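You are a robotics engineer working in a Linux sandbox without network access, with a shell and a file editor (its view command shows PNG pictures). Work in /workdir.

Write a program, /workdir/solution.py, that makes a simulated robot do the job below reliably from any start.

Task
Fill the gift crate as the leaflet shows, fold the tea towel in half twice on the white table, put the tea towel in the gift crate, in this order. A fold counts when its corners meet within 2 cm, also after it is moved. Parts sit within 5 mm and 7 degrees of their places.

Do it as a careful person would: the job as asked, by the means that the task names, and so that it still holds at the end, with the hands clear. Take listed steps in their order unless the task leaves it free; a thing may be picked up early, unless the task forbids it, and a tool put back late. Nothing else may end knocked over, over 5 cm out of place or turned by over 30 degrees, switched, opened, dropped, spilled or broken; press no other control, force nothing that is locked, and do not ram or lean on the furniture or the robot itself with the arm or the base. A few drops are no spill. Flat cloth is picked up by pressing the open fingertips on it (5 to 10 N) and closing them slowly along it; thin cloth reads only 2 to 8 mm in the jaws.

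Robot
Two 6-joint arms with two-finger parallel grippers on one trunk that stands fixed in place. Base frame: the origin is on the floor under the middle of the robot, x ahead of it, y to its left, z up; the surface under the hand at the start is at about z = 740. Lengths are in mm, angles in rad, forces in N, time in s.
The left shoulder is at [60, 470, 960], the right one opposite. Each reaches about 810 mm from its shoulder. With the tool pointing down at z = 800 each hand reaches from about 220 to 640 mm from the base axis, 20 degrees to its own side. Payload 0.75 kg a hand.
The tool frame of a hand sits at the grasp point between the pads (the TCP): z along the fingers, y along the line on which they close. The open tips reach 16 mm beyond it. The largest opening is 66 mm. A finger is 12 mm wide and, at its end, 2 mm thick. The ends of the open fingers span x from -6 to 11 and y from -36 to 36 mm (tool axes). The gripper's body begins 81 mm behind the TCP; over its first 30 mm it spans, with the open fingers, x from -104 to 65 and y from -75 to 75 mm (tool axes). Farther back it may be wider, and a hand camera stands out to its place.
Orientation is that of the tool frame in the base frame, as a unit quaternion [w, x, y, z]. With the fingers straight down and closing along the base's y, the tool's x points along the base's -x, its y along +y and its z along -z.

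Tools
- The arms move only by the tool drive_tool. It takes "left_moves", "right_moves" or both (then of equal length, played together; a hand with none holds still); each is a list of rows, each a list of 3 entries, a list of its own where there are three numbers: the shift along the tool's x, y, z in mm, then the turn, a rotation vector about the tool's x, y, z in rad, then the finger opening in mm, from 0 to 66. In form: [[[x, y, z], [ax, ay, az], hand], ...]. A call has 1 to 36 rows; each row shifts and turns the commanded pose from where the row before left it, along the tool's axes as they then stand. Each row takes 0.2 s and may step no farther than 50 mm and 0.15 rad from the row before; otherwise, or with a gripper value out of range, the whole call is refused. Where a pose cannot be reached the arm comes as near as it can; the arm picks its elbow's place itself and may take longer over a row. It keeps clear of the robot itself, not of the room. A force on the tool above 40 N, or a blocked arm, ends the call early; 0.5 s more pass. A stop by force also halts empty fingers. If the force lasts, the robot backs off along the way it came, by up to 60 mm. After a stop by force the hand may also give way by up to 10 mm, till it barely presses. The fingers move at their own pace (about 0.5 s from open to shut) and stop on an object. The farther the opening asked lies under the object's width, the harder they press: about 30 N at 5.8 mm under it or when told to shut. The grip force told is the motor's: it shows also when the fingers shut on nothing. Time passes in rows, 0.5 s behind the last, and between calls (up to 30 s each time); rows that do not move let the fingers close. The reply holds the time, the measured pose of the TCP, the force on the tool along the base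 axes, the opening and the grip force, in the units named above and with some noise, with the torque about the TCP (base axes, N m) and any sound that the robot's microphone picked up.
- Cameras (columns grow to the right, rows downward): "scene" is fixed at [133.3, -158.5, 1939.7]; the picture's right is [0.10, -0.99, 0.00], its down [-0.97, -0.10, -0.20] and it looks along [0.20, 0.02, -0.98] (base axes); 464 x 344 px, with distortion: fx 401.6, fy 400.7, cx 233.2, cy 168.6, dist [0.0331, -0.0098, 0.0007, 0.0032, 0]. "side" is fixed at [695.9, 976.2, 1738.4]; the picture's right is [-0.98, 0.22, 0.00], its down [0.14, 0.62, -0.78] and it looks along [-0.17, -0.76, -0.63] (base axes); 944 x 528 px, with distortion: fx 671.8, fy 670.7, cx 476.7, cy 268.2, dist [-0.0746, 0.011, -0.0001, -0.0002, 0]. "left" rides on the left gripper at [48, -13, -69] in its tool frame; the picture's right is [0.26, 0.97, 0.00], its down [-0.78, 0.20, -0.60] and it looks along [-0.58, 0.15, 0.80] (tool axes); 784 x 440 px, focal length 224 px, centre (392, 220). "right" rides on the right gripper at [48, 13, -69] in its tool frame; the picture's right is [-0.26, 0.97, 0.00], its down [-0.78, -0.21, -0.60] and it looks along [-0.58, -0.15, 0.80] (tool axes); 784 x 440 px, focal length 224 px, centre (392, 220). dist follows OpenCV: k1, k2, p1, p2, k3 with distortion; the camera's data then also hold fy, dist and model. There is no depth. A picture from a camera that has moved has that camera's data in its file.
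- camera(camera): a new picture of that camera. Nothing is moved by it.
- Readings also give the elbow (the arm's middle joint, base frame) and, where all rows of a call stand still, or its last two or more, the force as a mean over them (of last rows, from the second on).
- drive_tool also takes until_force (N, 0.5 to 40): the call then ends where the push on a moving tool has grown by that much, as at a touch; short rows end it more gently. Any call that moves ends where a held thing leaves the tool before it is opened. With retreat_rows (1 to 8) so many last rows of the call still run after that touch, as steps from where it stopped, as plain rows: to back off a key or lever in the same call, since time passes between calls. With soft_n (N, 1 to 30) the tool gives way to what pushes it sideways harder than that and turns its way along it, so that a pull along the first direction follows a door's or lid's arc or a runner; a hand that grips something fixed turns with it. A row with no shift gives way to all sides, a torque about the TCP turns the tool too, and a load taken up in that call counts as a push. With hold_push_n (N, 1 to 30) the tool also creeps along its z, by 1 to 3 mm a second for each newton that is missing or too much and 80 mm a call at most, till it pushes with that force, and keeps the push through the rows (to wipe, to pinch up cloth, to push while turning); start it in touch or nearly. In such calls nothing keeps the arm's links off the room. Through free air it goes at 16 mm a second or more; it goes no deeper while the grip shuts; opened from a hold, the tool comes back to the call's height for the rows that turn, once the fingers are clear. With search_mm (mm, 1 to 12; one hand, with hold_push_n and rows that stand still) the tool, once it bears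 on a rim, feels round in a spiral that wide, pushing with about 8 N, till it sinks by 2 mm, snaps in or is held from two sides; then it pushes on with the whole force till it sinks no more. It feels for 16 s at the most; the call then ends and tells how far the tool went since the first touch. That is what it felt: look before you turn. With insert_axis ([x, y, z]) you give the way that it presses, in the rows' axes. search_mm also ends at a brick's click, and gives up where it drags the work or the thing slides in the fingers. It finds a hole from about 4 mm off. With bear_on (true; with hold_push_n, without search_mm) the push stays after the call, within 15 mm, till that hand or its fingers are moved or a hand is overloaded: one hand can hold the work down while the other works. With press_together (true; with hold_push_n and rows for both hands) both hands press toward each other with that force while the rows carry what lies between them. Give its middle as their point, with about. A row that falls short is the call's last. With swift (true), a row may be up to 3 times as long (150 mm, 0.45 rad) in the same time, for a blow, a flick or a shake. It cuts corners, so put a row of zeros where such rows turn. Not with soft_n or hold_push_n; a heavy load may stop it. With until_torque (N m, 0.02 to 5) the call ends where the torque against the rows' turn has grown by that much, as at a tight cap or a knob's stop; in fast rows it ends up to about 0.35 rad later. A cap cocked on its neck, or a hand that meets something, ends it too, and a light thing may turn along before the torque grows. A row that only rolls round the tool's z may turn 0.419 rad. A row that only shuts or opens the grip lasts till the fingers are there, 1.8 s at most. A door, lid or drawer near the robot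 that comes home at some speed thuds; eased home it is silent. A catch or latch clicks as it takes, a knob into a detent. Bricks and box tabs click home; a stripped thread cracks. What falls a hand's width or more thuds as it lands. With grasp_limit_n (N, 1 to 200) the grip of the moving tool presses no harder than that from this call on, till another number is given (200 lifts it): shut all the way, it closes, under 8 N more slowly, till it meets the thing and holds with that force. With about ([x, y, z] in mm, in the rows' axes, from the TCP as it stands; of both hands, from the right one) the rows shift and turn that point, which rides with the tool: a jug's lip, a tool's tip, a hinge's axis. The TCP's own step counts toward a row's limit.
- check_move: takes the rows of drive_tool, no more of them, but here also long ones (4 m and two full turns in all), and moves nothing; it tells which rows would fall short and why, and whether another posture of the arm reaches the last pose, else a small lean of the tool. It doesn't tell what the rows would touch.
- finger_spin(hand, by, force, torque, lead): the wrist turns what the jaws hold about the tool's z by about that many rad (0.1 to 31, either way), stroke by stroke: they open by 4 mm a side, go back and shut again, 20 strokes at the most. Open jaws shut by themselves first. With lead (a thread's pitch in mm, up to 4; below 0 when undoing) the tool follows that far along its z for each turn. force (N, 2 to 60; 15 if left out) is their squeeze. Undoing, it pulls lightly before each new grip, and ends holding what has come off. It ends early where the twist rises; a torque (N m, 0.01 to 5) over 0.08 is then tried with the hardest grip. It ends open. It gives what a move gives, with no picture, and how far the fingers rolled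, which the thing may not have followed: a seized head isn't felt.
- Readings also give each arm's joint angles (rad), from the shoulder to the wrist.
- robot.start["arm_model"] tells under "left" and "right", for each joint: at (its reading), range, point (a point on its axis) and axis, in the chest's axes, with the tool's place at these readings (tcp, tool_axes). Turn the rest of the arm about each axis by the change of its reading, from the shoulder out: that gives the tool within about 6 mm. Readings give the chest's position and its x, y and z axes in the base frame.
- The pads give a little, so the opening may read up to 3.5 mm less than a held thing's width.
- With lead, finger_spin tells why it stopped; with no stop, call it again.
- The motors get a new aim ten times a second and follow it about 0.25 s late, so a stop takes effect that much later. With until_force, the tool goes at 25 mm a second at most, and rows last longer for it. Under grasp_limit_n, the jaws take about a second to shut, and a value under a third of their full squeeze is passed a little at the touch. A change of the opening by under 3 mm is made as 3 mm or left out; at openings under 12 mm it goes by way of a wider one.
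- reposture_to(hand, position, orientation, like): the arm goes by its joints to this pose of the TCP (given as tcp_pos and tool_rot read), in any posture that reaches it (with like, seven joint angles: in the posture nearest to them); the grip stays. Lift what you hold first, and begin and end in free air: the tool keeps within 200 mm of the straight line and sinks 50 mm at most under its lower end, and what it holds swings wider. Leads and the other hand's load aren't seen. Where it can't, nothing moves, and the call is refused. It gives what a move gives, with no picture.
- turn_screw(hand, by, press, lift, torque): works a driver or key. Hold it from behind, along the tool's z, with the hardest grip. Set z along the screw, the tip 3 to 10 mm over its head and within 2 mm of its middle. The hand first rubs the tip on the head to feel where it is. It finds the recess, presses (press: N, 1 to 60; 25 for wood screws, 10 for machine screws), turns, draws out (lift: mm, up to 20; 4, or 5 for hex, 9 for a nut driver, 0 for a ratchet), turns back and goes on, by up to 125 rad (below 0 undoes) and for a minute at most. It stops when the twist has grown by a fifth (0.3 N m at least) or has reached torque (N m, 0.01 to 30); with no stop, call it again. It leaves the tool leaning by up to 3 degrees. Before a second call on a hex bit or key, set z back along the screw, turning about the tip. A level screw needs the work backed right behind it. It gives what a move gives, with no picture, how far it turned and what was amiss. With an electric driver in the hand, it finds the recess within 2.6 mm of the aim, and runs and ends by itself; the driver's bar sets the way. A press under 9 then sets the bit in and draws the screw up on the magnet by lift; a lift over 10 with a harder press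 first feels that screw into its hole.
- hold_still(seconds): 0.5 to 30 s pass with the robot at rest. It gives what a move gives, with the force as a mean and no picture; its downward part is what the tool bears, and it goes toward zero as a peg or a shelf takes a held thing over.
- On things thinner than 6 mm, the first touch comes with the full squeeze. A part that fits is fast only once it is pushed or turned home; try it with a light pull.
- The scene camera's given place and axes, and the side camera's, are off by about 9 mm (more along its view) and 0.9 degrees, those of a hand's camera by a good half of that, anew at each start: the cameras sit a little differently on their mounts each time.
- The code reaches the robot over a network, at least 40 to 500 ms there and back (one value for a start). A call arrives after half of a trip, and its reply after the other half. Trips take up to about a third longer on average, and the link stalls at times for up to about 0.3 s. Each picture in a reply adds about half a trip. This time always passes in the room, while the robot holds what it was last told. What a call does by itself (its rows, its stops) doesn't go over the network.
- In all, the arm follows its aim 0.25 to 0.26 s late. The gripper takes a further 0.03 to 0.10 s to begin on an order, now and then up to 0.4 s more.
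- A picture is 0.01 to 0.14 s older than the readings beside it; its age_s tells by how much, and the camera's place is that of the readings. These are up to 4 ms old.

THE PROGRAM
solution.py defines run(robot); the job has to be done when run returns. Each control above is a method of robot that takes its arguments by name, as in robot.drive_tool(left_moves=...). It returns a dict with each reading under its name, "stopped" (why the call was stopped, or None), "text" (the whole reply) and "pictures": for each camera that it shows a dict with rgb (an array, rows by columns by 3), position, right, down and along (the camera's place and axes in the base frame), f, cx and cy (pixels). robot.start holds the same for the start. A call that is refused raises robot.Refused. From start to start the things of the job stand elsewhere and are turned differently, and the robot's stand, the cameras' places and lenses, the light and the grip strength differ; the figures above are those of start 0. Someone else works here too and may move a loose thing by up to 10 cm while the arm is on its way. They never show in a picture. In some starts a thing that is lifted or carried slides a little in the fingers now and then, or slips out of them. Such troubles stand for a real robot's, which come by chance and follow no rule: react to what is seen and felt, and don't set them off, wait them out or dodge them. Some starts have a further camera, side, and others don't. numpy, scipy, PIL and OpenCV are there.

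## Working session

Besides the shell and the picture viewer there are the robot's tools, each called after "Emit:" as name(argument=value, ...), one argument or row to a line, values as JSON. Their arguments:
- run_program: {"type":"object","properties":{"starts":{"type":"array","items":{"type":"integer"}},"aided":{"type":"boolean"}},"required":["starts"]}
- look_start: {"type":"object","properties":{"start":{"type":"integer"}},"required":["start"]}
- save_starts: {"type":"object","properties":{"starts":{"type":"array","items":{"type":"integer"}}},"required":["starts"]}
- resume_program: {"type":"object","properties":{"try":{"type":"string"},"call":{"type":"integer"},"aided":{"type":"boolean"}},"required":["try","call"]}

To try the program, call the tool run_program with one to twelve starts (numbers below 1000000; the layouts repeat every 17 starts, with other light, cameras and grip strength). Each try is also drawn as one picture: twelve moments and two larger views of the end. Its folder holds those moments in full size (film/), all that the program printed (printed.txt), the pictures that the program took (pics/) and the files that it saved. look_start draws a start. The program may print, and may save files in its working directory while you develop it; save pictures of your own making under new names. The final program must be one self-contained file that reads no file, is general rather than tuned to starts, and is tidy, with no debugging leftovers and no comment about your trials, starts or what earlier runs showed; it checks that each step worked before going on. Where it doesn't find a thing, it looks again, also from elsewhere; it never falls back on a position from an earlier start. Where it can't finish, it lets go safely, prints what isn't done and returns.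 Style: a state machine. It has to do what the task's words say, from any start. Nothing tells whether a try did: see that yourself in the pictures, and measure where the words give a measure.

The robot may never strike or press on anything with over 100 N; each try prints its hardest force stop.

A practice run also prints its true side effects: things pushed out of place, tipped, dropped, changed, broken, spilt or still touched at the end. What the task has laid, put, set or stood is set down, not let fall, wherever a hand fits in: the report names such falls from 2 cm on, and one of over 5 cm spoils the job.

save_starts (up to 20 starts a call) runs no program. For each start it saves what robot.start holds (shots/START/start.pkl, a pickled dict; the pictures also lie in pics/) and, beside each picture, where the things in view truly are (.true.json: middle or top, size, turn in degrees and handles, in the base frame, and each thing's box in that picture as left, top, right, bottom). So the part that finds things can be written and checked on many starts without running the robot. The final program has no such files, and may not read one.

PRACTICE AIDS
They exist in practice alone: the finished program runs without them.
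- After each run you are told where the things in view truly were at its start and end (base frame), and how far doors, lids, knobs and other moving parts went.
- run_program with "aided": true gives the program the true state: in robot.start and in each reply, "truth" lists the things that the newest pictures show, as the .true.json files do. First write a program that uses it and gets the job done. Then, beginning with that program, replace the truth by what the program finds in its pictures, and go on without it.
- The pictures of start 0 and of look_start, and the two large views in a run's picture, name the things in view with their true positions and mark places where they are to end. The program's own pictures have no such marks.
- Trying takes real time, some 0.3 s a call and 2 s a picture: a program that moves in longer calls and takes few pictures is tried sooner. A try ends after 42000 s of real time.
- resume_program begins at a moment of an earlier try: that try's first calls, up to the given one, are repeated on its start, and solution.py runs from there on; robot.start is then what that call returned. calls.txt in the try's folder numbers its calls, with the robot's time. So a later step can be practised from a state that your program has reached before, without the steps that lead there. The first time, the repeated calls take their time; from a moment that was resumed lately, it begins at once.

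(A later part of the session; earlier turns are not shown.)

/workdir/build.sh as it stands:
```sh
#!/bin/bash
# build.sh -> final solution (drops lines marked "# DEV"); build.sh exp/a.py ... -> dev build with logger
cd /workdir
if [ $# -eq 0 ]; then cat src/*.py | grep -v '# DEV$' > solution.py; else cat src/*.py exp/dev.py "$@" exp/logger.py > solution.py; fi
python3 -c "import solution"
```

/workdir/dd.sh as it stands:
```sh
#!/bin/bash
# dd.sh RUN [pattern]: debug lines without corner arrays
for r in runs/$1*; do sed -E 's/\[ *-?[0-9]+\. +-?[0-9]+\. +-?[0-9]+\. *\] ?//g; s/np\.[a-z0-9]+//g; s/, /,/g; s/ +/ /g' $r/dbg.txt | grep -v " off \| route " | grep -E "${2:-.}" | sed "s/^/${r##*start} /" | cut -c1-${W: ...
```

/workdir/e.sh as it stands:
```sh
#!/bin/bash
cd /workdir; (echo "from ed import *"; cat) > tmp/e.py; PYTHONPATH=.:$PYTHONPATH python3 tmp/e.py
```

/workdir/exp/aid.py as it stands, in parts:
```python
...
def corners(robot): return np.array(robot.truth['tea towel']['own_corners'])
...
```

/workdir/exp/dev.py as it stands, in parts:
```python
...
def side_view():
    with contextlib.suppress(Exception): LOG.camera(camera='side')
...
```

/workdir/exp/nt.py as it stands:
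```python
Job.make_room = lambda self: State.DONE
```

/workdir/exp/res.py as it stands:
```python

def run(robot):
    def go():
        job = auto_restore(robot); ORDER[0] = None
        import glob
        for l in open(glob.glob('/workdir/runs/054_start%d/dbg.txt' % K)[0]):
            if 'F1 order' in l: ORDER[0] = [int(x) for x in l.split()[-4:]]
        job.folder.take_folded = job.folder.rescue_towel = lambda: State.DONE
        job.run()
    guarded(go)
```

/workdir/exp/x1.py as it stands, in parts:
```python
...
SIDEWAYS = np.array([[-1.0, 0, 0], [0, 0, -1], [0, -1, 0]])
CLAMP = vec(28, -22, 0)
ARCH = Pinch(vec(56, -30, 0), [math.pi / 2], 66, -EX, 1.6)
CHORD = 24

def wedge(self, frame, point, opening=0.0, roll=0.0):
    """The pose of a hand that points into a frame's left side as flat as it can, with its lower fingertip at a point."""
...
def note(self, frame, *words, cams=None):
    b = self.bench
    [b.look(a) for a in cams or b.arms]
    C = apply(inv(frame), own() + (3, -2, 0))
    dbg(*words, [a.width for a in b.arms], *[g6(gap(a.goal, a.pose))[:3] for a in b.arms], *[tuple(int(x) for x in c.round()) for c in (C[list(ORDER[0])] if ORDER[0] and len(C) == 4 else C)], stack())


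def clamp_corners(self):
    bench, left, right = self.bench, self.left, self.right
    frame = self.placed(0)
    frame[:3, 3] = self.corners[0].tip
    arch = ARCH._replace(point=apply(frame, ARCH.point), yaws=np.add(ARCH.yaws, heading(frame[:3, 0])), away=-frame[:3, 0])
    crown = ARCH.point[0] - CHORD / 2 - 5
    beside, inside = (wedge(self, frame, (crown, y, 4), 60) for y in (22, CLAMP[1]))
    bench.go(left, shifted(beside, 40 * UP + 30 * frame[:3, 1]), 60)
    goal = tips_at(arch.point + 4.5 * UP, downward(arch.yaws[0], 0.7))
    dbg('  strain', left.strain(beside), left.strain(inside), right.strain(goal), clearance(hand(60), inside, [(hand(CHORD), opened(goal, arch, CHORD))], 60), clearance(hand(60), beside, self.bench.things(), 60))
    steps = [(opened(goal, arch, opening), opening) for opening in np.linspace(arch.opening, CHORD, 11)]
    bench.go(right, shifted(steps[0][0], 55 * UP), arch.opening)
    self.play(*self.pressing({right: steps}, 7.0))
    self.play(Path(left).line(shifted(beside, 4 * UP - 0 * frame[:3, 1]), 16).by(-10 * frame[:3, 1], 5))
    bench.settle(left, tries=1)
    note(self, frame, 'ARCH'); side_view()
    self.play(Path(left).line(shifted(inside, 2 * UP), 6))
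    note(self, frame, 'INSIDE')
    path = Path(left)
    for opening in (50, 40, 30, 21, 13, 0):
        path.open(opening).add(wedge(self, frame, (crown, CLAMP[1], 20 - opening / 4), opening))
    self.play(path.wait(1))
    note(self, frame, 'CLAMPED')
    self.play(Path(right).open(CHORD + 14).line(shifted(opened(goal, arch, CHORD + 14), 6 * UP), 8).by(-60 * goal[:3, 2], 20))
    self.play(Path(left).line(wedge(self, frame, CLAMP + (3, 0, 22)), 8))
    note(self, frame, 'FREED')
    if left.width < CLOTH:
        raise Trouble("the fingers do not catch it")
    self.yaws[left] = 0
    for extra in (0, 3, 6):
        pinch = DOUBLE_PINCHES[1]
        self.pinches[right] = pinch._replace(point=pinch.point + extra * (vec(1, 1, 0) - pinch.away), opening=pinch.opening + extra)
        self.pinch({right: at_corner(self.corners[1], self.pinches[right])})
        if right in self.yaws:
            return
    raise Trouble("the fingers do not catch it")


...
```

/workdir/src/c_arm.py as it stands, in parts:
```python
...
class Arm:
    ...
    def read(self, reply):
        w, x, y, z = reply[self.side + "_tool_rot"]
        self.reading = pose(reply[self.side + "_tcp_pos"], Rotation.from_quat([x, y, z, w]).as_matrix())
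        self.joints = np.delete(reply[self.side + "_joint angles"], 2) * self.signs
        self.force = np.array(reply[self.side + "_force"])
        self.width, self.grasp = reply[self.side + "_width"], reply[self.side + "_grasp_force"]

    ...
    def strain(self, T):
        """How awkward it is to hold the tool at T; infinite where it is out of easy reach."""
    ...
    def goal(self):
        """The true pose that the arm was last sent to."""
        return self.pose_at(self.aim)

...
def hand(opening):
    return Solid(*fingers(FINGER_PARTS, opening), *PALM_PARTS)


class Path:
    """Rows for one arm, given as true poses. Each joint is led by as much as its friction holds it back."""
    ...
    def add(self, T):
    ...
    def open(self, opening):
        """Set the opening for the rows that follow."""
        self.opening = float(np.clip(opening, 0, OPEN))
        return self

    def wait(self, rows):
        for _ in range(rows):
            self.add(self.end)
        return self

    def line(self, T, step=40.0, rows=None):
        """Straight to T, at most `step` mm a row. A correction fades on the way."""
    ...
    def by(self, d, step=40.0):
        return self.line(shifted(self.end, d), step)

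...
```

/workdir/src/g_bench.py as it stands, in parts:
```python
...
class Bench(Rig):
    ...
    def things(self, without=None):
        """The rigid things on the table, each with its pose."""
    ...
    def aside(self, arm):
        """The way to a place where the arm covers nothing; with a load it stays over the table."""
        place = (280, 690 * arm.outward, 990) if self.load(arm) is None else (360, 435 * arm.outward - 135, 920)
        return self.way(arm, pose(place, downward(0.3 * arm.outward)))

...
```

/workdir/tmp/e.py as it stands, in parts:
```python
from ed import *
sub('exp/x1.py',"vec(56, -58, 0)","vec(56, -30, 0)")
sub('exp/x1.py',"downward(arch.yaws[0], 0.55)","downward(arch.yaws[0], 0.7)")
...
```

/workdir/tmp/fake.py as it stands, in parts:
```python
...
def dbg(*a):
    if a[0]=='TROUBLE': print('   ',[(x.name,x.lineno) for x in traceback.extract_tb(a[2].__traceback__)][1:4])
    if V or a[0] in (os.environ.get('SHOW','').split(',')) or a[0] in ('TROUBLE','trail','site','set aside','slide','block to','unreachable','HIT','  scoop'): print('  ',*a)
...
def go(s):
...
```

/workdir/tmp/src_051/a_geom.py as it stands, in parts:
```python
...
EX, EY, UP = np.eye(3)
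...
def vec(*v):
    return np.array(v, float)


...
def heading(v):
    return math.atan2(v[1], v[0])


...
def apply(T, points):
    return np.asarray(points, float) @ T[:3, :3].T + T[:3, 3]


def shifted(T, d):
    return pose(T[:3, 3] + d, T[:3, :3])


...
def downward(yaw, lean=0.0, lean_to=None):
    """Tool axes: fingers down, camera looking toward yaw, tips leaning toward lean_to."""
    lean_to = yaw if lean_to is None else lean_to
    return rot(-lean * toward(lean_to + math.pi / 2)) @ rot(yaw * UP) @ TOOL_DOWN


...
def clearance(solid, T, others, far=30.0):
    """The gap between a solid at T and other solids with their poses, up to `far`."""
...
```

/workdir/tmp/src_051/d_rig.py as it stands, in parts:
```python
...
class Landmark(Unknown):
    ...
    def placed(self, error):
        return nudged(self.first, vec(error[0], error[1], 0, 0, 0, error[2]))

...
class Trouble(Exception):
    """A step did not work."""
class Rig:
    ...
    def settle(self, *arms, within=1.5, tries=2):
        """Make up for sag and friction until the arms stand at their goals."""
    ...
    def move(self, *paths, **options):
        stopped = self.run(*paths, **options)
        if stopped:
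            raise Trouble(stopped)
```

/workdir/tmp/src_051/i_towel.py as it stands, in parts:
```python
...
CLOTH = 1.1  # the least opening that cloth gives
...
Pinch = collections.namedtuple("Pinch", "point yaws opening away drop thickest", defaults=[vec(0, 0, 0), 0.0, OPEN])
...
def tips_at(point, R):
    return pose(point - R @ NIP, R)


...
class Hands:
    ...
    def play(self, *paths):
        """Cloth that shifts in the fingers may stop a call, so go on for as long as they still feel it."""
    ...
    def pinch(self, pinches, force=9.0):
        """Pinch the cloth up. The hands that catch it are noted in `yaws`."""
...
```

```bash
cd /workdir
python - <<'E'
s = open('exp/x1.py').read()
a, b = s.index('def clamp_corners'), s.index('    for extra in (0, 3, 6):')
new = '''def clamp_corners(self):
    bench, left, right = self.bench, self.left, self.right
    frame = self.placed(0)
    frame[:3, 3] = self.corners[0].tip
    along, out = frame[:3, 0], frame[:3, 1]
    helper = HELPER._replace(point=apply(frame, HELPER.point), yaws=np.add(HELPER.yaws, heading(along)), away=-along)
    bench.move(bench.aside(left))
    self.pinch({right: helper})
    if right not in self.yaws:
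        raise Trouble("the fingers do not catch it")
    self.play(Path(right).line(tips_at(helper.point + 8 * along + 45 * UP, downward(self.yaws[right], 0.7)), 14))
    beside, inside = (wedge(self, frame, (72, y, 4), 60) for y in (22, -28))
    bench.go(left, shifted(beside, 40 * UP + 30 * out), 60)
    dbg('  strain', left.strain(beside), left.strain(inside), clearance(hand(60), inside, [(hand(4), right.pose)], 60), clearance(hand(60), beside, self.bench.things(), 60))
    self.play(Path(left).line(shifted(beside, 4 * UP), 16).by(-10 * out, 5))
    bench.settle(left, tries=1)
    note(self, frame, 'LIFTED'); side_view()
    self.play(Path(left).line(shifted(inside, 1 * UP), 8))
    note(self, frame, 'INSIDE')
    self.play(Path(left).line(wedge(self, frame, (66, -28, 16), 60), 6))
    self.yaws = {}
    self.play(Path(right).by(-8 * along - 12 * UP, 8).open(30).wait(1).by(-12 * along + 6 * UP, 6).by(-60 * right.goal[:3, 2], 20))
    note(self, frame, 'DROPPED')
    self.play(Path(left).line(wedge(self, frame, CLAMP + (0, 0, 14), 60), 6))
    note(self, frame, 'SLID')
    path = Path(left)
    for opening in (50, 40, 30, 21, 13, 0):
        path.open(opening).add(wedge(self, frame, CLAMP + (0, 0, 14), opening))
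    self.play(path.wait(1))
    note(self, frame, 'CLAMPED'); side_view()
    if left.width < CLOTH:
        raise Trouble("the fingers do not catch it")
    self.yaws[left] = 0
'''
s = s[:a] + new + s[b:]
s = s.replace("ARCH = Pinch(vec(56, -30, 0), [math.pi / 2], 66, -EX, 1.6)\nCHORD = 24", "HELPER = Pinch(vec(40, -36, 0), [math.pi / 2], 52, -EX, 1.6, 6.5)").replace('CLAMP = vec(28, -22, 0)', 'CLAMP = vec(24, -26, 0)')
open('exp/x2.py', 'w').write(s)
E
cat tmp/fs.sh; sed -n 1,200p tmp/fake.py | head -120
```

```text
(SHOW='pick,hand over' EXP=exp/nt.py python3 tmp/fake.py $1 0 1 2 3 4 5 6 7 8 > tmp/o1.txt 2>&1 &  SHOW='pick,hand over' EXP=exp/nt.py python3 tmp/fake.py $1 9 10 11 12 13 14 15 16 > tmp/o2.txt 2>&1; wait); cat tmp/o1.txt tmp/o2.txt | grep -v "The crate is\|pick .* jar right\|pick divider\|w6 \|\[('" | sed 's/hand over/HO/; s/pick //' | awk '{ if ($1=="HO") printf "[HO %s] ", substr($0, index($0,"]/")+2, 10); else if ($2=="DONE" || $0 ~ /cpu/) print $0; else {gsub(/ +/," "); printf "%s ", substr($0,1,44)} }' | cut -c1-230
"dry run of the whole job against a kinematic stand-in (no pictures): tests planning and code paths"
exec(open('exp/v2.py').read()); exec(open('exp/dev.py').read())
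import time,traceback,sys,os
LAY=pickle.load(open('tmp/lay.pkl','rb'));LF=pickle.load(open('tmp/leaf.pkl','rb'))
LF[1]=dict(centre=(779,146,873),yaw=-90);LF[10]=dict(centre=(737,65,873),yaw=-87)
V='-v' in sys.argv
def dbg(*a):
    if a[0]=='TROUBLE': print('   ',[(x.name,x.lineno) for x in traceback.extract_tb(a[2].__traceback__)][1:4])
    if V or a[0] in (os.environ.get('SHOW','').split(',')) or a[0] in ('TROUBLE','trail','site','set aside','slide','block to','unreachable','HIT','  scoop'): print('  ',*a)
def checkpoint(j): dbg('==',j.state.name)
gaps=seat_err=stack=lambda *a:0
class F: pass
class RB:
    Refused=type("R",(Exception,),{})
    truth={}
    def camera(s,camera): pass
import os
if os.environ.get('EXP'): exec(open(os.environ['EXP']).read())
def go(s):
    global LOG,own
    LOG=r=RB();r.start,th=load(0);job=Job(r);b=job.bench;l=LAY[s];th=load(s)[1];r.truth={'tea towel':0};r.rows=0
    def run(*paths,**o):
        n=max((len(p.rows) for p in paths),default=0);r.rows+=n+4;worst=99
        for i in range(n):
            for p in paths:
                if not p.rows: continue
                a=p.arm;old=a.command;a.command,a.opening,a.aim,a.trim,a.play=p.rows[min(i,len(p.rows)-1)];a.joints=a.aim;a.reading=a.links(a.aim)[2]
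                g=gap(old,a.command);assert norm(g[:3])<150 and norm(g[3:])<.45,g
                a.width=max(a.opening,r.w.get(a,8 if job.state.name in('MAKE_ROOM','RETURN_CRATE') else 2))
                c=clearance(hand(round(a.width)),a.pose,b.things(job.packer.part)+[(hand(round(b.other(a).width)),b.other(a).pose),(ROOM,pose(-12*UP))],5)
                worst=min(worst,c)
                if c<0 and V: print('     hit',a.side,i,n,round(c),a.pose[:3,3].round(),[k for k,o in enumerate(b.things(job.packer.part)+[(hand(round(b.other(a).width)),b.other(a).pose)]) if clearance(hand(round(a.width)),a.pose,[o],5)<0])
        if worst<-3.5: dbg('HIT',job.state.name,round(worst),job.packer.part and job.packer.part.name)
    r.w={};b.run=run
    def look(arm=None,alone=False):
        v=F();v.arm=arm;v.hidden=0;v.cover=lambda *a:0;return v
    b.look=look;b.check_load=b.look_at_crate=b.follow_crate=lambda *a:None
    ci=job.packer.close_in
    def close_in(arm,part,grip,*a): r.w[arm]=grip.width;return ci(arm,part,grip,*a)
    job.packer.close_in=close_in;job.packer.sight=lambda arm,part,belief,m:belief
    pd=job.packer.put_down
    def put_down(*a): pd(*a);r.w={}
    job.packer.put_down=put_down
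    def cp(*a): r.w={};return True
    job.packer.seated=cp;job.packer.sighting=lambda *a:(0,0)
    b.marks[CRATE]=b.survey.landmark(l['C']);t=LF[s];b.fixtures={HOLDER:l['H'],LEAFLET:level(at_height(t['centre'],740),(t['yaw']+90)*DEG)@pose((-96,0,0)),BLOCK:l['B']}
    t=th['white table_top']['top'];b.edges=(t[0]-310,t[1]+445);c=np.array(th['tea towel']['corners']);c[:,2]=740;b.heap=[(Solid(np.vstack([c,(c+c.mean(0))/2+55*UP])),pose())]
    for p in b.parts: p.pose=l['B']@IN_BLOCK if p.name=='divider' else l['H']@IN_HOLDER[p.name] if p.name in IN_HOLDER else l[p.name]
    f=job.folder
    def patch(v):
        n=job.state.name;S=f.site
        if n=='LIFT_TOWEL': return np.vstack([c,c*.9+.1*c.mean(0)])
        if n=='TAKE_EDGE': return np.array([S+(5,35,0),S+(5,140,0)])
        if n=='SECOND_FOLD' and f.yaws: X=tips(b.left)[0]+215;return np.array([(X,S[1],740),(X,S[1]+100,740)])
        if n=='SPREAD': return np.array([S+(5,0,0),S+(5,100,0)])
        if n=='STOW': return np.array([k.tip+75*EX for k in f.corners])
        return np.array([k.tip+d*EX for k in f.corners for d in (0,210 if n=='FIRST_FOLD' else 150)])
    f.patch=patch;b.towel_points=lambda v,area=None,*a,**k:np.zeros((1,3)) if area is None else np.tile(np.r_[np.mean(area,0),745],(400,1))
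    def own(): return np.zeros((1,3))
    f.corner_in=lambda v,e,r=0:(e,True)
    f.lowest_in=lambda a,g:((a.pose@a.seat)[:3,3],tips(b.other(a))+(30,-20,-(380+10*(s%8))))
    job.state=State.NEXT_PART
    if '-t' in sys.argv:
        for p in b.parts: p.packed=True
    if '-l' in sys.argv:
        rng=np.random.default_rng(s);np0=job.packer.next_part;job.make_room=lambda:State.DONE
        def nxt():
            st=np0();p=job.packer.part
            while p is not None:
                T=level((rng.uniform(290,620),rng.uniform(-450,-0) if 'jar' in p.name else rng.uniform(-300,330),740),rng.uniform(0,6.28))@p.model.lying
                if at_floor(b.free_space(b.things(p)+b.heap),apply(T,p.model.points)).min()>3: p.pose=T;print('  >',p.name,apply(T,p.model.high*UP/2)[:2].round(),round(heading(T[:3,2])/DEG),round(time.time()-t0));break
            return st
        job.packer.next_part=nxt
        def resc(): p=job.packer.part;p.arm=None;p.packed=True;r.w={};job.mishaps.clear();[setattr(a,'width',66) for a in b.arms];return State.NEXT_PART
        job.packer.rescue_part=resc
    b.park();t0=time.time()
    try: job.run()
    except Exception: print(traceback.format_exc(limit=-3))
    print(s,job.state.name,'sim',r.rows//5,'cpu',round(time.time()-t0),flush=True)
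for s in [int(a) for a in sys.argv[1:] if a[0]!='-'] or range(17): go(s)
```

```bash
cd /workdir; cat src/g_bench.py; sed -n 95,210p src/d_rig.py
```

```text
# --------------------------------------------------------------------------
# The bench: what stands where, and moving and looking among it
# --------------------------------------------------------------------------

WORK_AREA, CELL = ((190, -680), (810, 520)), 3.0
FLOOR = floor_plan(*WORK_AREA, CELL, TABLE)


def near(T, reach):
    return T[:2, 3] - reach, T[:2, 3] + reach


def at_floor(grid, points):
    """The values under points of a grid that is laid out like FLOOR."""
    return sample(grid, (np.asarray(points) - FLOOR[0, 0])[:, 1::-1] / CELL)


def standing(T, z=TABLE):
    return level(at_height(T[:3, 3], z), heading(T[:3, 0]))


def table_edges(view):
    """Where the white table ends toward the robot, and on the left."""
    light = np.nan_to_num(view.read(view.shades.min(-1), FLOOR), nan=-3)
    x, y = FLOOR[:, 0, 0], FLOOR[0, :, 1]
    along_x = np.percentile(light[:, abs(y) < 330], 70, axis=1)
    along_y = np.percentile(light[abs(x - 460) < 150], 70, axis=0)
    rise, fall = (ndimage.gaussian_filter1d(np.exp(profile), 2, order=1) for profile in (along_x, along_y))
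    return x[(rise * (x < 340)).argmax()], y[(fall * (y > 250)).argmin()]


class Bench(Rig):
    def __init__(self, robot):
        super().__init__(robot)
        self.parts = leaflet_parts()
        self.marks = {}  # model: landmark, for the things that stand still
        self.fixtures = {}  # model: pose, for the holder, the leaflet and the block
        self.heap = []  # the room that the crumpled towel takes up, as an obstacle
        self.edges = None  # the table's near x and its left y

    @property
    def crate(self):
        return self.marks[CRATE].pose

    def other(self, arm):
        return self.left if arm is self.right else self.right

    def nearest(self, point):
        return self.left if point[1] > 0 else self.right

    def resting(self, model, T):
        """The pose near T in which a thing stands or lies on the table or the crate's floor; T if it leans on something."""
        middle = model.middle
        ground = TABLE + Crate.FLOOR * (abs(apply(inv(self.crate) @ T, middle)[:2]).max() < Crate.INNER)
        flat = level(at_height(apply(T, middle), ground), heading(T[:3, 2]) + math.pi / 2) @ model.lying
        for still in (standing(T, ground), flat):
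            if still[:3, 2] @ T[:3, 2] > 0.98 and norm(apply(still, middle) - apply(T, middle)) < 7:
                return still
        return T

    def forget(self, part):
        """The part, with its stand, no longer serves as a landmark."""
        self.marks = {model: mark for model, mark in self.marks.items() if part.model not in model.members}

    def load(self, arm):
        return next((part for part in self.parts if part.arm is arm), None)

    def things(self, without=None):
        """The rigid things on the table, each with its pose."""
        found = list(self.fixtures.items())
        found += [(part.model, part.pose) for part in self.parts
                  if part.pose is not None and part is not without and not part.packed]
        if CRATE in self.marks:
            found += [(CRATE, self.crate)] + [(part.model, self.crate @ part.home) for part in self.parts if part.packed]
        return found

    def obstacles(self, without=None):
        return [(ROOM, pose(-5 * UP))] + self.things(without)

    def surroundings(self, arm):
        """All that an arm has to pass: the obstacles, the towel, and the other arm with its load."""
        other = self.other(arm)
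        found, load = self.obstacles() + [(hand(round(other.width)), other.pose)], self.load(other)
        found += [(Solid(other.parts()[-2]), pose())] + self.heap
        return found + ([] if load is None else [(load.model, other.pose @ load.in_hand)])

    def free_space(self, things):
        """For each point of FLOOR, how far it is from these things and from the table's edges."""
        free = ((FLOOR[..., 0] > self.edges[0]) & (FLOOR[..., 1] < self.edges[1])).astype(np.uint8)
        for solid, T in things:
            cells = (apply(T, solid.points) - FLOOR[0, 0])[:, 1::-1] / CELL
            cv2.fillConvexPoly(free, cv2.convexHull(cells.round().astype(np.int32)), 0)
        return ndimage.distance_transform_edt(free) * CELL

    def way(self, arm, T, opening=None):
        return route(arm, T, arm.opening if opening is None else opening, self.load(arm), self.surroundings(arm))

    def go(self, arm, T, opening=None):
        self.move(self.way(arm, T, opening))

    def aside(self, arm):
        """The way to a place where the arm covers nothing; with a load it stays over the table."""
        place = (280, 690 * arm.outward, 990) if self.load(arm) is None else (360, 435 * arm.outward - 135, 920)
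        return self.way(arm, pose(place, downward(0.3 * arm.outward)))

    def park(self):
        self.move(*map(self.aside, self.arms))

    def make_way(self, arm, T, reach):
        if norm(arm.pose[:3, 3] - T[:3, 3]) < reach:
            self.move(self.aside(arm))

    def squeeze(self, arm, opening):
        self.move(Path(arm).open(opening).wait(1))

    def withdraw(self, arm, d, step=12.0):
        """Go straight by d, as far as that is in reach."""
        self.move(Path(arm).line(reachable(arm, arm.goal, d), step))

    def peek(self, arm, point, distance, yaw=0.0, lean=0.25):
        self.go(arm, gaze(arm, point, distance, yaw, lean), OPEN)
        return self.look(arm)

    def mark(self, model, view, fit):
        self.marks[model] = self.survey.landmark(fit.pose)
        self.sighted(view, self.marks[model], fit)

    def recognise(self, view, model, shift=4.0, turn=0.015):
        """Look for a standing thing where it was, and learn from it. Tells whether it shows there."""
        pivot = None if view.arm is None else pose(view.arm.pose[:3, 3])
        fit = model.fit(view, self.marks[model].pose, shift, turn, pivot)
        seen = fit.merit > 0.5 and fit.used.mean() > (0.15 if model is CRATE else 0.5)
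        dbg('  rec', view.arm and view.arm.side, model.colour, len(model.parts), fit.count, fit.merit, g6(fit.x)) if fit.count else 0  # DEV
        if seen:
            self.sighted(view, self.marks[model], fit)
        return seen

    def observe(self, view, first=None):
        """Learn from all the standing things in a view, beginning with one that may be far off."""
        if view.arm is not None and view.arm.width > 50:
            self.seat_camera(view)
        if first is None or self.recognise(view, first, 7.0, 0.035):
            for model in [model for model in self.marks if model is not first]:
                self.recognise(view, model)

    def views(self, last=None):
        """Views to look for a thing in, each with its area: where it was last, then from above, then from all around."""
        if last is not None:
            yield self.peek(self.nearest(last[:3, 3]), at_height(last[:3, 3], TABLE), 330), near(last, 150)
        self.park()
        yield self.look(), WORK_AREA
        spots = [vec(x, y, TABLE) for x in (620, 380) for y in (330, 110, -110, -330, -550)]
        for spot in spots if last is None else sorted(spots, key=lambda spot: norm(spot - last[:3, 3])):
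            seeker = self.nearest(spot)
            self.move(self.aside(self.other(seeker)))
            yield self.peek(seeker, spot, 380), near(pose(spot), 230)

    def search(self, find):
        """The first view that shows a thing, and the fit in it."""
        for view, area in self.views():
            fit = find(view, *area)
            dbg('  search', view.arm and view.arm.side, fit and fit.merit, fit and fit.pose[:3, 3])  # DEV
            if fit is not None:
                return view, fit
        raise Trouble("it is nowhere to be seen")

    def acquire(self, arm, model, find, distance):
        """First sight of a landmark by a hand whose camera may still be off by some degrees."""
        place = self.marks[model].pose
        for yaw, lean in ((0, 0.1), (0.5, 0.3), (-0.5, 0.3)):
            view = self.peek(arm, place[:3, 3], distance, yaw, lean)
            rough = find(view, *near(place, 90))
            guesses = [place]
            if rough is not None:
                turn = wrap(heading(rough.pose[:3, 0]) - heading(place[:3, 0]), math.pi / 2)
                guesses.append(level(rough.pose[:3, 3], heading(place[:3, 0]) + turn))
            fit = max((model.fit(view, guess, shift, 0.05, pose(pivot[:3, 3])) for guess in guesses
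                       for shift, pivot in ((18, arm.pose), (10, guess))), key=lambda fit: fit.merit)
            dbg('  acquire', arm.side, rough and rough.merit, fit.count, fit.merit, g6(fit.x))  # DEV
            if fit.merit > 0.45 and fit.used.mean() > 0.4:
                return view, fit
        raise Trouble("the hand's camera does not show it")

    def locate_crate(self):
        """Find the crate and which way it faces, and calibrate the right arm on it."""
        def weigh(view, fit):
            pivot = None if view.arm is None else pose(view.arm.pose[:3, 3])
            first = fit.pose @ QUARTERS[-round(heading((inv(mark.first) @ fit.pose)[:3, 0]) / (math.pi / 2))]
            fits = [CRATE.fit(view, first @ turn, 2, 0.008, pivot) for turn in QUARTERS]
            best = max(fits, key=lambda fit: fit.merit)
            dbg('  crate', fit.count, [round(f.merit, 2) for f in fits], g6(fit.x))  # DEV
            if best.merit > 0.5:
                self.sighted(view, mark, best)
            merits[:] += [fit.merit for fit in fits]
            mark.turn = QUARTERS[merits.argmax()]
        self.marks.pop(CRATE, None)
        view, fit = self.search(find_crate)
        mark, merits = self.survey.landmark(fit.pose), np.zeros(4)
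        self.marks[CRATE] = mark
        weigh(view, fit)
        weigh(*self.acquire(self.right, CRATE, find_crate, 330))
        for distance, yaw, lean in ((280, 0.7, 0.5), (250, 1.6, 0.1), (250, -0.6, -0.1), (220, -1.5, 0.5)):
            view = self.peek(self.right, self.crate[:3, 3], distance, yaw, lean)
            self.seat_camera(view)
            weigh(view, CRATE.fit(view, self.crate, 7, 0.035, pose(self.right.pose[:3, 3])))

    def follow_crate(self):
        """See from above whether the crate has been moved."""
        self.park()
        view, before = self.masked(self.look()), self.crate
        fit = find_crate(view, *near(before, 130))
        if fit is not None:
            turned = min((fit.pose @ turn for turn in QUARTERS), key=lambda T: norm(gap(before, T)[3:]))
            dbg('  follow', g6(gap(before, turned)))  # DEV
            if norm(gap(before, turned) * (1, 1, 0, 0, 0, 150)) > 8:
                self.mark(CRATE, view, CRATE.fit(view, standing(turned), (4, 4, 1), 0.012))

    def masked(self, view, without=None, models=()):
        """The view with all the parts hidden that are packed or held, and the things of some models."""
        view = copy.copy(view)
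        placed = [apply(T, piece) for model, T in self.things() if model in models for piece in model.parts]
        for part in self.parts:
            if part is not without and (part.packed or part.arm is not None):
                T = self.crate @ part.home if part.packed else part.arm.pose @ part.in_hand
                placed += [apply(T, piece) for piece in part.model.parts]
        view.hidden = view.hidden | view.cover(placed, 1 if models else 3)
        return view

    def towel_pixels(self, view):
        """The largest patches of red checks in a view, as a mask."""
        jars = view.cover([apply(T, model.points) for model, T in self.things() if model in JARS.values()], 3)
        red = (view.shades @ vec(1, -1.8, 0.8) > 0.11) & (view.shades[..., 0] > -1.9) & (view.hidden | jars == 0)
        labels, count = ndimage.label(red, np.ones((3, 3)))
        sizes = np.r_[0, np.bincount(labels.ravel())[1:]]
        return (ndimage.binary_fill_holes((sizes > max(150, sizes.max() / 6))[labels]) > view.hidden).astype(np.uint8)

    def towel_points(self, view, area=WORK_AREA, cell=CELL, z=TABLE + 2):
        """The points of a level grid that the towel covers."""
        plan = floor_plan(*area, cell, z)
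        return plan[sample(255 * self.towel_pixels(view), view.project(plan)) > 127]

    def look_at_crate(self, arm):
        """A view of the crate, in which it lies exactly where it is thought to stand. Follows it if it has slid."""
        view = self.look(arm)
        bare = self.masked(view)
        fit = CRATE.fit(bare, self.crate, (4, 4, 2), 0.012, pose(arm.pose[:3, 3]))
        dbg('  crate', arm.side, fit.count, fit.merit, g6(fit.x))  # DEV
        if fit.count >= 15 and fit.score > 0.38:
            if arm is self.right and (norm(fit.x[:2]) > 2.5 or abs(fit.x[5]) > 0.012):
                self.mark(CRATE, bare, fit)
            else:
                self.sighted(bare, self.marks[CRATE], fit)
            view.T = bare.T if arm is self.right else self.crate @ inv(fit.pose) @ bare.T
        elif fit.count >= 15 and arm is self.right:
            raise Trouble("the crate is not where it was")
        return view

    def check_load(self, part, *views):
        """Make sure that the hand still holds the part, and measure how."""
        arm = part.arm
        if not part.grip.fits(arm.width):
            raise Trouble("it is not in the fingers")
        grip = part.grip.tool @ PADS
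        slip = gap(PADS, part.in_hand @ grip) * (1, 0, 1, 0, 1, 0)  # it can move only in the plane of the pads
        belief = Belief(arm.pose @ nudged(PADS, slip) @ inv(grip), (2, 0.6, 2), (0.015, 0.05, 0.015), arm.pose @ PADS)
        for view in views or [self.look(arm)]:
            fit = part.model.refit(self.masked(view, part), belief, self.crate if views else None)
            dbg('  load', view.arm.side, part.name, arm.width, fit.count, fit.merit, g6(fit.x), 'err', err(part, fit.pose), rel_err(self, part, fit.pose))  # DEV
            if fit.merit > 0.35 + 0.35 * ramp(norm(fit.x[3:]), 0.06, 0.14):
                belief = fit
        part.in_hand = inv(arm.pose) @ belief.pose
            self.survey.register(arm, ARM_SPREAD)
            self.anchor(arm)
            self.seat_camera(self.view(arm, robot.start["pictures"][arm.side]), 1.0)

    def anchor(self, arm):
        """The fingertips lie within some millimetres of where they are read."""
        q, tip = arm.joints, arm.reading[:3, 3]
        self.survey.add([arm], lambda error: (apply(arm.deviation(q, error), tip) - tip) / 5)

    def seat_camera(self, view, scale=0.3):
        """Learn from the fingers in a picture how the hand's camera sits."""
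        arm = view.arm
        seat = arm.camera
        outline = np.concatenate([pieces(a, b, 5) for a, b in FINGER_EDGES])
        one, other = fingers([outline], arm.width)
        edges = np.concatenate([one, other[:, ::-1]])
        fit = EdgeFit(View(view.picture, seat), lambda x: apply(seat @ inv(nudged(seat, x)), edges),
                      LIGHTER, ARM_SPREAD[11:] * scale, contrast=0.1)
        if fit.share > 0.5:
            found = nudged(seat, fit.x)
            scaled = whitener(3 * fit.info, 10 * ARM_SPREAD[11:], np.diag(0.03 * ARM_SPREAD[11:]))
            self.survey.add([arm], lambda error: scaled @ gap(found, nudged(arm.seat, error[11:])))

    def view(self, arm, picture, alone=False):
        view = View(picture, tints=self.tints[arm])
        told = view.T
        view.arm, view.picture = arm, picture
        if arm is None:
            view.owner, view.placed = self.scene, lambda error: nudged(told, error)
        else:
            q, reading = arm.joints, told @ inv(arm.seat)
            view.owner = arm
            view.placed = lambda error: arm.deviation(q, error) @ reading @ nudged(arm.seat, error[11:])
            arm.reading = reading
        view.T = view.placed(view.owner.error)
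        for other in [arm] if alone else self.arms:
            view.hidden |= view.cover(other.parts()[:4 if other is arm else None], 1 if arm is None else 2)
        return view

    def look(self, arm=None, alone=False):
        """A new picture from an arm's camera, or from the scene camera; `alone` if the other arm hides nothing."""
        name = "scene" if arm is None else arm.side
        return self.view(arm, self.robot.camera(camera=name)["pictures"][name], alone)

    def sighted(self, view, mark, fit):
        """Tell the survey that a rigid fit in this view shows the landmark."""
        blur = np.r_[(fit.pose[:3, 3] - view.eye) * 0.8 / fit.size, 0, 0, 0]
        scaled = whitener(fit.info, np.r_[50, 50, 50, 0.3, 0.3, 0.3], np.vstack([np.diag(SIGHTING_NOISE), blur]))
        quarters = round(heading((inv(mark.first) @ fit.pose)[:3, 0]) / (math.pi / 2))
        before, after = inv(fit.pivot) @ view.T, level((0, 0, 0), quarters * math.pi / 2) @ inv(fit.pose) @ fit.pivot
        placed = view.placed

        def residual(camera_error, mark_error):
            return scaled @ gap(np.eye(4), before @ inv(placed(camera_error)) @ mark.placed(mark_error) @ after)
        self.survey.add([view.owner, mark], residual)
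        corrected = view.placed(view.owner.error)
        fit.pose, view.T = corrected @ inv(view.T) @ fit.pose, corrected

    def run(self, *paths, **options):
        """Play paths together. Returns None, or why they were stopped; the paths then keep the rows that are left."""
        paths = [path for path in paths if path.rows]
        total = max((len(path.rows) for path in paths), default=0)
        for first in range(0, total, 36):
            moves, swift, states = {}, False, {}
            for path in paths:
                rows = [path.rows[min(i, len(path.rows) - 1)] for i in range(first, min(first + 36, total))]
                steps = [inv(before) @ row[0] for before, row in zip([path.arm.command] + [row[0] for row in rows], rows)]
                steps = [(step[:3, 3], rotvec(step[:3, :3])) for step in steps]
                swift |= any(norm(shift) > 49.9 or norm(turn) > 0.149 for shift, turn in steps)
                moves[path.arm.side + "_moves"] = [[np.round(shift, 4).tolist(), np.round(turn, 6).tolist(), row[1]]
                                                   for (shift, turn), row in zip(steps, rows)]
                states[path.arm] = rows[-1]
            reply = self.robot.drive_tool(**moves, **options, **({"swift": True} if swift else {}))
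            for arm, state in states.items():
                arm.command, arm.opening, arm.aim, arm.trim, arm.play = state
            for arm in self.arms:
                arm.read(reply)
            if reply["stopped"]:
                dbg('STOP', reply["stopped"])  # DEV
                row = re.search(r"row (\d+)", reply["stopped"])
                for path in paths:
                    path.arm.rest()
                    path.rows = path.rows[first + (int(row[1]) - 1 if row else 36):] or path.rows[-1:]
                return reply["stopped"]
            if "out of reach" in reply["text"]:
                dbg('STOP', re.search(".*out of reach.*", reply["text"])[0])  # DEV
                for path in paths:
                    path.arm.rest()
                    with contextlib.suppress(self.robot.Refused):
                        self.align(path.arm)
                if any(norm(gap(path.end, path.arm.pose)[:3]) > 20 for path in paths):
                    return "it is out of reach"
        return None

    def align(self, arm):
        """Send the arm to where it is by an absolute pose, so that its commanded pose is known."""
        x, y, z, w = Rotation.from_matrix(arm.reading[:3, :3]).as_quat()
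        like = np.insert(arm.joints * arm.signs, 2, 0)
        reply = self.robot.reposture_to(hand=arm.side, position=arm.reading[:3, 3].tolist(),
                                        orientation=[w, x, y, z], like=like.tolist())
        arm.rest()
        arm.read(reply)

    def settle(self, *arms, within=1.5, tries=2):
        """Make up for sag and friction until the arms stand at their goals."""
        for _ in range(tries):
            dbg('   off', *[g6(gap(arm.goal, arm.pose)) for arm in arms])  # DEV
            astray = [arm for arm in arms if norm(gap(arm.pose, arm.goal) * (1, 1, 0.5, 50, 50, 100)) > within]
            if not astray:
                return
            self.move(*(Path(arm).correct().wait(1) for arm in astray))

    def move(self, *paths, **options):
        stopped = self.run(*paths, **options)
        if stopped:
            raise Trouble(stopped)
```

```bash
cd /workdir; ./e.sh <<'E'
sub('exp/x2.py', "(72, y, 4), 60) for y", "(76, y, 4), 60) for y")
sub('exp/x2.py', "wedge(self, frame, (66, -28, 16), 60), 6))", "wedge(self, frame, (74, -28, 12), 60), 6))")
sub('exp/x2.py', "Path(right).by(-8 * along - 12 * UP, 8).open(30).wait(1).by(-12 * along + 6 * UP, 6).by(-60 * right.goal[:3, 2], 20))", "Path(right).by(-6 * along - 12 * UP, 8).open(26).by(-13 * along, 7).wait(1).by(-6 * along + 8 * UP, 6).by(-80 * right.goal[:3, 2] + 20 * UP, 20))")
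E
./build.sh exp/x2.py exp/res.py && echo ok
```

```text
ok
```

Emit:
resume_program(
  try="054_start178",
  call=403,
  aided=true,
)

```text
start 178: the program ran to its end; ended at 570 s after 49 calls; force stops 0; side effects: tea towel is still touched; picture: runs/057_start178/film.png
truly, at the start (base frame, mm): gift crate middle [439.0, -323.0, 760.0], turned -102.0 degrees; crate divider middle [429.0, 268.0, 767.0], turned -168.0 degrees; rhubarb sauce jar middle [585.0, -69.0, 768.0], turned -98.0 degrees; chia jam jar middle [735.0, -275.0, 768.0], turned -9.0 degrees; maple syrup jar middle [658.0, -400.0, 768.0], turned -178.0 degrees; chutney jar middle [446.0, -74.0, 768.0], turned 105.0 degrees; jam spoon middle [613.0, 380.0, 804.0], turned -100.0 degrees; syrup dipper middle [603.0, 325.0, 800.0], turned -100.0 degrees; tea towel middle [423.0, 112.0, 761.0], its own corners [[527.0, 140.0, 741.0], [464.0, 181.0, 741.0], [304.0, 34.0, 741.0], [395.0, 124.0, 776.0]], 19% lying open; white table top [530.0, 0.0, 740.0], turned 90.0 degrees; gift crate top [410.0, -317.0, 746.0], turned 78.0 degrees; slotted block middle [429.0, 268.0, 749.0], turned -78.0 degrees; gift crate leaflet middle [734.0, 36.0, 873.0], turned -90.0 degrees
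truly, at the end (base frame, mm): gift crate middle [434.0, -388.0, 760.0], turned -100.0 degrees; crate divider middle [500.0, -401.0, 767.0], turned 80.0 degrees; rhubarb sauce jar middle [543.0, -337.0, 774.0], turned -126.0 degrees; chia jam jar middle [534.0, -395.0, 774.0], turned 101.0 degrees; maple syrup jar middle [525.0, -447.0, 774.0], turned -143.0 degrees; chutney jar middle [516.0, -502.0, 774.0], turned 6.0 degrees; jam spoon middle [537.0, -296.0, 798.0], turned -99.0 degrees; syrup dipper middle [565.0, -304.0, 795.0], turned 19.0 degrees; tea towel middle [409.0, 11.0, 747.0], its own corners [[250.0, 69.0, 741.0], [543.0, 119.0, 742.0], [537.0, 122.0, 743.0], [257.0, 68.0, 774.0]], 43% lying open; white table top [530.0, 0.0, 740.0], turned 90.0 degrees; gift crate top [404.0, -383.0, 746.0], turned 80.0 degrees; slotted block middle [429.0, 268.0, 749.0], turned -78.0 degrees; gift crate leaflet middle [734.0, 36.0, 873.0], turned -90.0 degrees; spoon holder middle [606.0, 353.0, 760.0], turned -100.0 degrees
began 02:55:43
The crate is filled, and the folded towel lies in it.
ended 02:59:31 real 228 cpu 3 sim 569.7
```

```bash
cd /workdir; W=260 ./dd.sh 057 | tail -22; ls runs/057_start178/im; cat tmp/pick.py
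```

```text
178 [1 507s] == TURN_TOWEL
178 [1 507s] shove 0.56 0.09 60
178 [6 524s] SHOVED left (-3,-4,2) right (3,-1,3)
178 [8 526s] corner left True [258. 78.] -36 2 true 
178 [10 528s] corner right True [ 288. -113.] 57 2 true 
178 [10 528s] == SECOND_FOLD
178 [11 530s] aim ('right',array([303., 48.,744.]),99,21)
178 [15 539s] pressed (4.6,26.1,array([-4., 1.,-0.]),6) 
178 [18 542s] lifted [4.4] 
178 [20 546s] strain 1.28 1.31 -1.66 32.21
178 [24 548s] LIFTED [59.8,4.4] [-1.2 1.5 -2.2] [ 3.1 -2. 0. ] (291,4,2) (284,7,3) (48,-16,55) (38,-21,62) left (-7,2,1) right (9,6,-7)
178 [28 550s] INSIDE [59.8,4.4] [ 2.4 0.6 -1. ] [ 3.1 -2.1 0.4] (291,4,2) (284,7,3) (48,-16,55) (39,-20,62) left (-7,2,1) right (8,5,-7)
178 [32 555s] DROPPED [59.8,25.4] [ 2.4 2.3 -2.7] [ 2. -1.4 1.5] (291,4,2) (284,7,3) (14,-5,6) (0,-12,1) left (-7,2,1) right (13,9,5)
178 [35 557s] SLID [59.8,25.4] [ 1. 0.2 -1.2] [ 1.7 -1.8 1.4] (291,4,2) (285,7,3) (-1,-11,28) (-3,-6,1) left (-6,2,1) right (3,-4,27)
178 [38 559s] CLAMPED [1.7,25.4] [ 1.3 -0.2 -0. ] [ 1.6 -1.7 1.6] (291,4,2) (285,7,3) (0,-11,33) (-3,-4,1) left (-6,2,1) right (4,-6,32)
178 [39 559s] aim ('right',array([323.,-78.,743.]),99,7)
178 [43 567s] pressed (7.1,3.5,array([-4., 4.,-0.]),10) 
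178 [46 570s] lifted [4.2] 
178 [46 570s] stop -15 1.62 [-0.9 0.64 2.3 -2.52 0.99 1.23] 26
178 [46 570s] stop -18.29 1.57 [-0.9 0.47 2.37 -2.5 1.03 0.53] 12
178 [46 570s] TROUBLE SECOND_FOLD the hands cannot get there
178 [49 570s] == RESCUE_TOWEL
001_scene.png
008_left.png
010_right.png
018_right.png
023_left.png
024_right.png
025_side.png
027_left.png
028_right.png
031_left.png
032_right.png
034_left.png
035_right.png
037_left.png
038_right.png
039_side.png
046_right.png
047_left.png
048_right.png
049_scene.png
"pick.py RUNPREFIX ncols scale n n n ... -> tmp/a.png"
import cv2,numpy as np,glob,sys
run=glob.glob('runs/%s*'%sys.argv[1])[0];nc=int(sys.argv[2]);k=float(sys.argv[3]);a=[]
for n in sys.argv[4:]:
    if '_' in n: run=glob.glob('runs/%s*'%n)[0];continue
    lo,hi=(list(map(int,n.split('-')))*2)[:2] if '-' not in n else map(int,n.split('-'))
    for i in range(lo,hi+1):
        for fn in glob.glob(run+'/im/%03d_*.png'%i):
            x=cv2.imread(fn);s=min(784*k/x.shape[1],440*k/x.shape[0]);x=cv2.resize(x,None,fx=s,fy=s,interpolation=cv2.INTER_AREA)
            t=np.zeros((int(440*k)+1,int(784*k)+1,3),np.uint8);t[:x.shape[0],:x.shape[1]]=x
            cv2.putText(t,run.split('start')[-1]+':'+fn.split('/')[-1][:-4],(3,14),0,.5,(0,255,255),1);a.append(t)
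while len(a)%nc:a.append(a[0]*0)
cv2.imwrite('tmp/a.png',np.vstack([np.hstack(a[i:i+nc]) for i in range(0,len(a),nc)]))
```

```bash
cd /workdir; python tmp/pick.py 057 3 0.8 23 24 25 27 28 31 32 34 35 37 38 39
```

```text
(no output)
```

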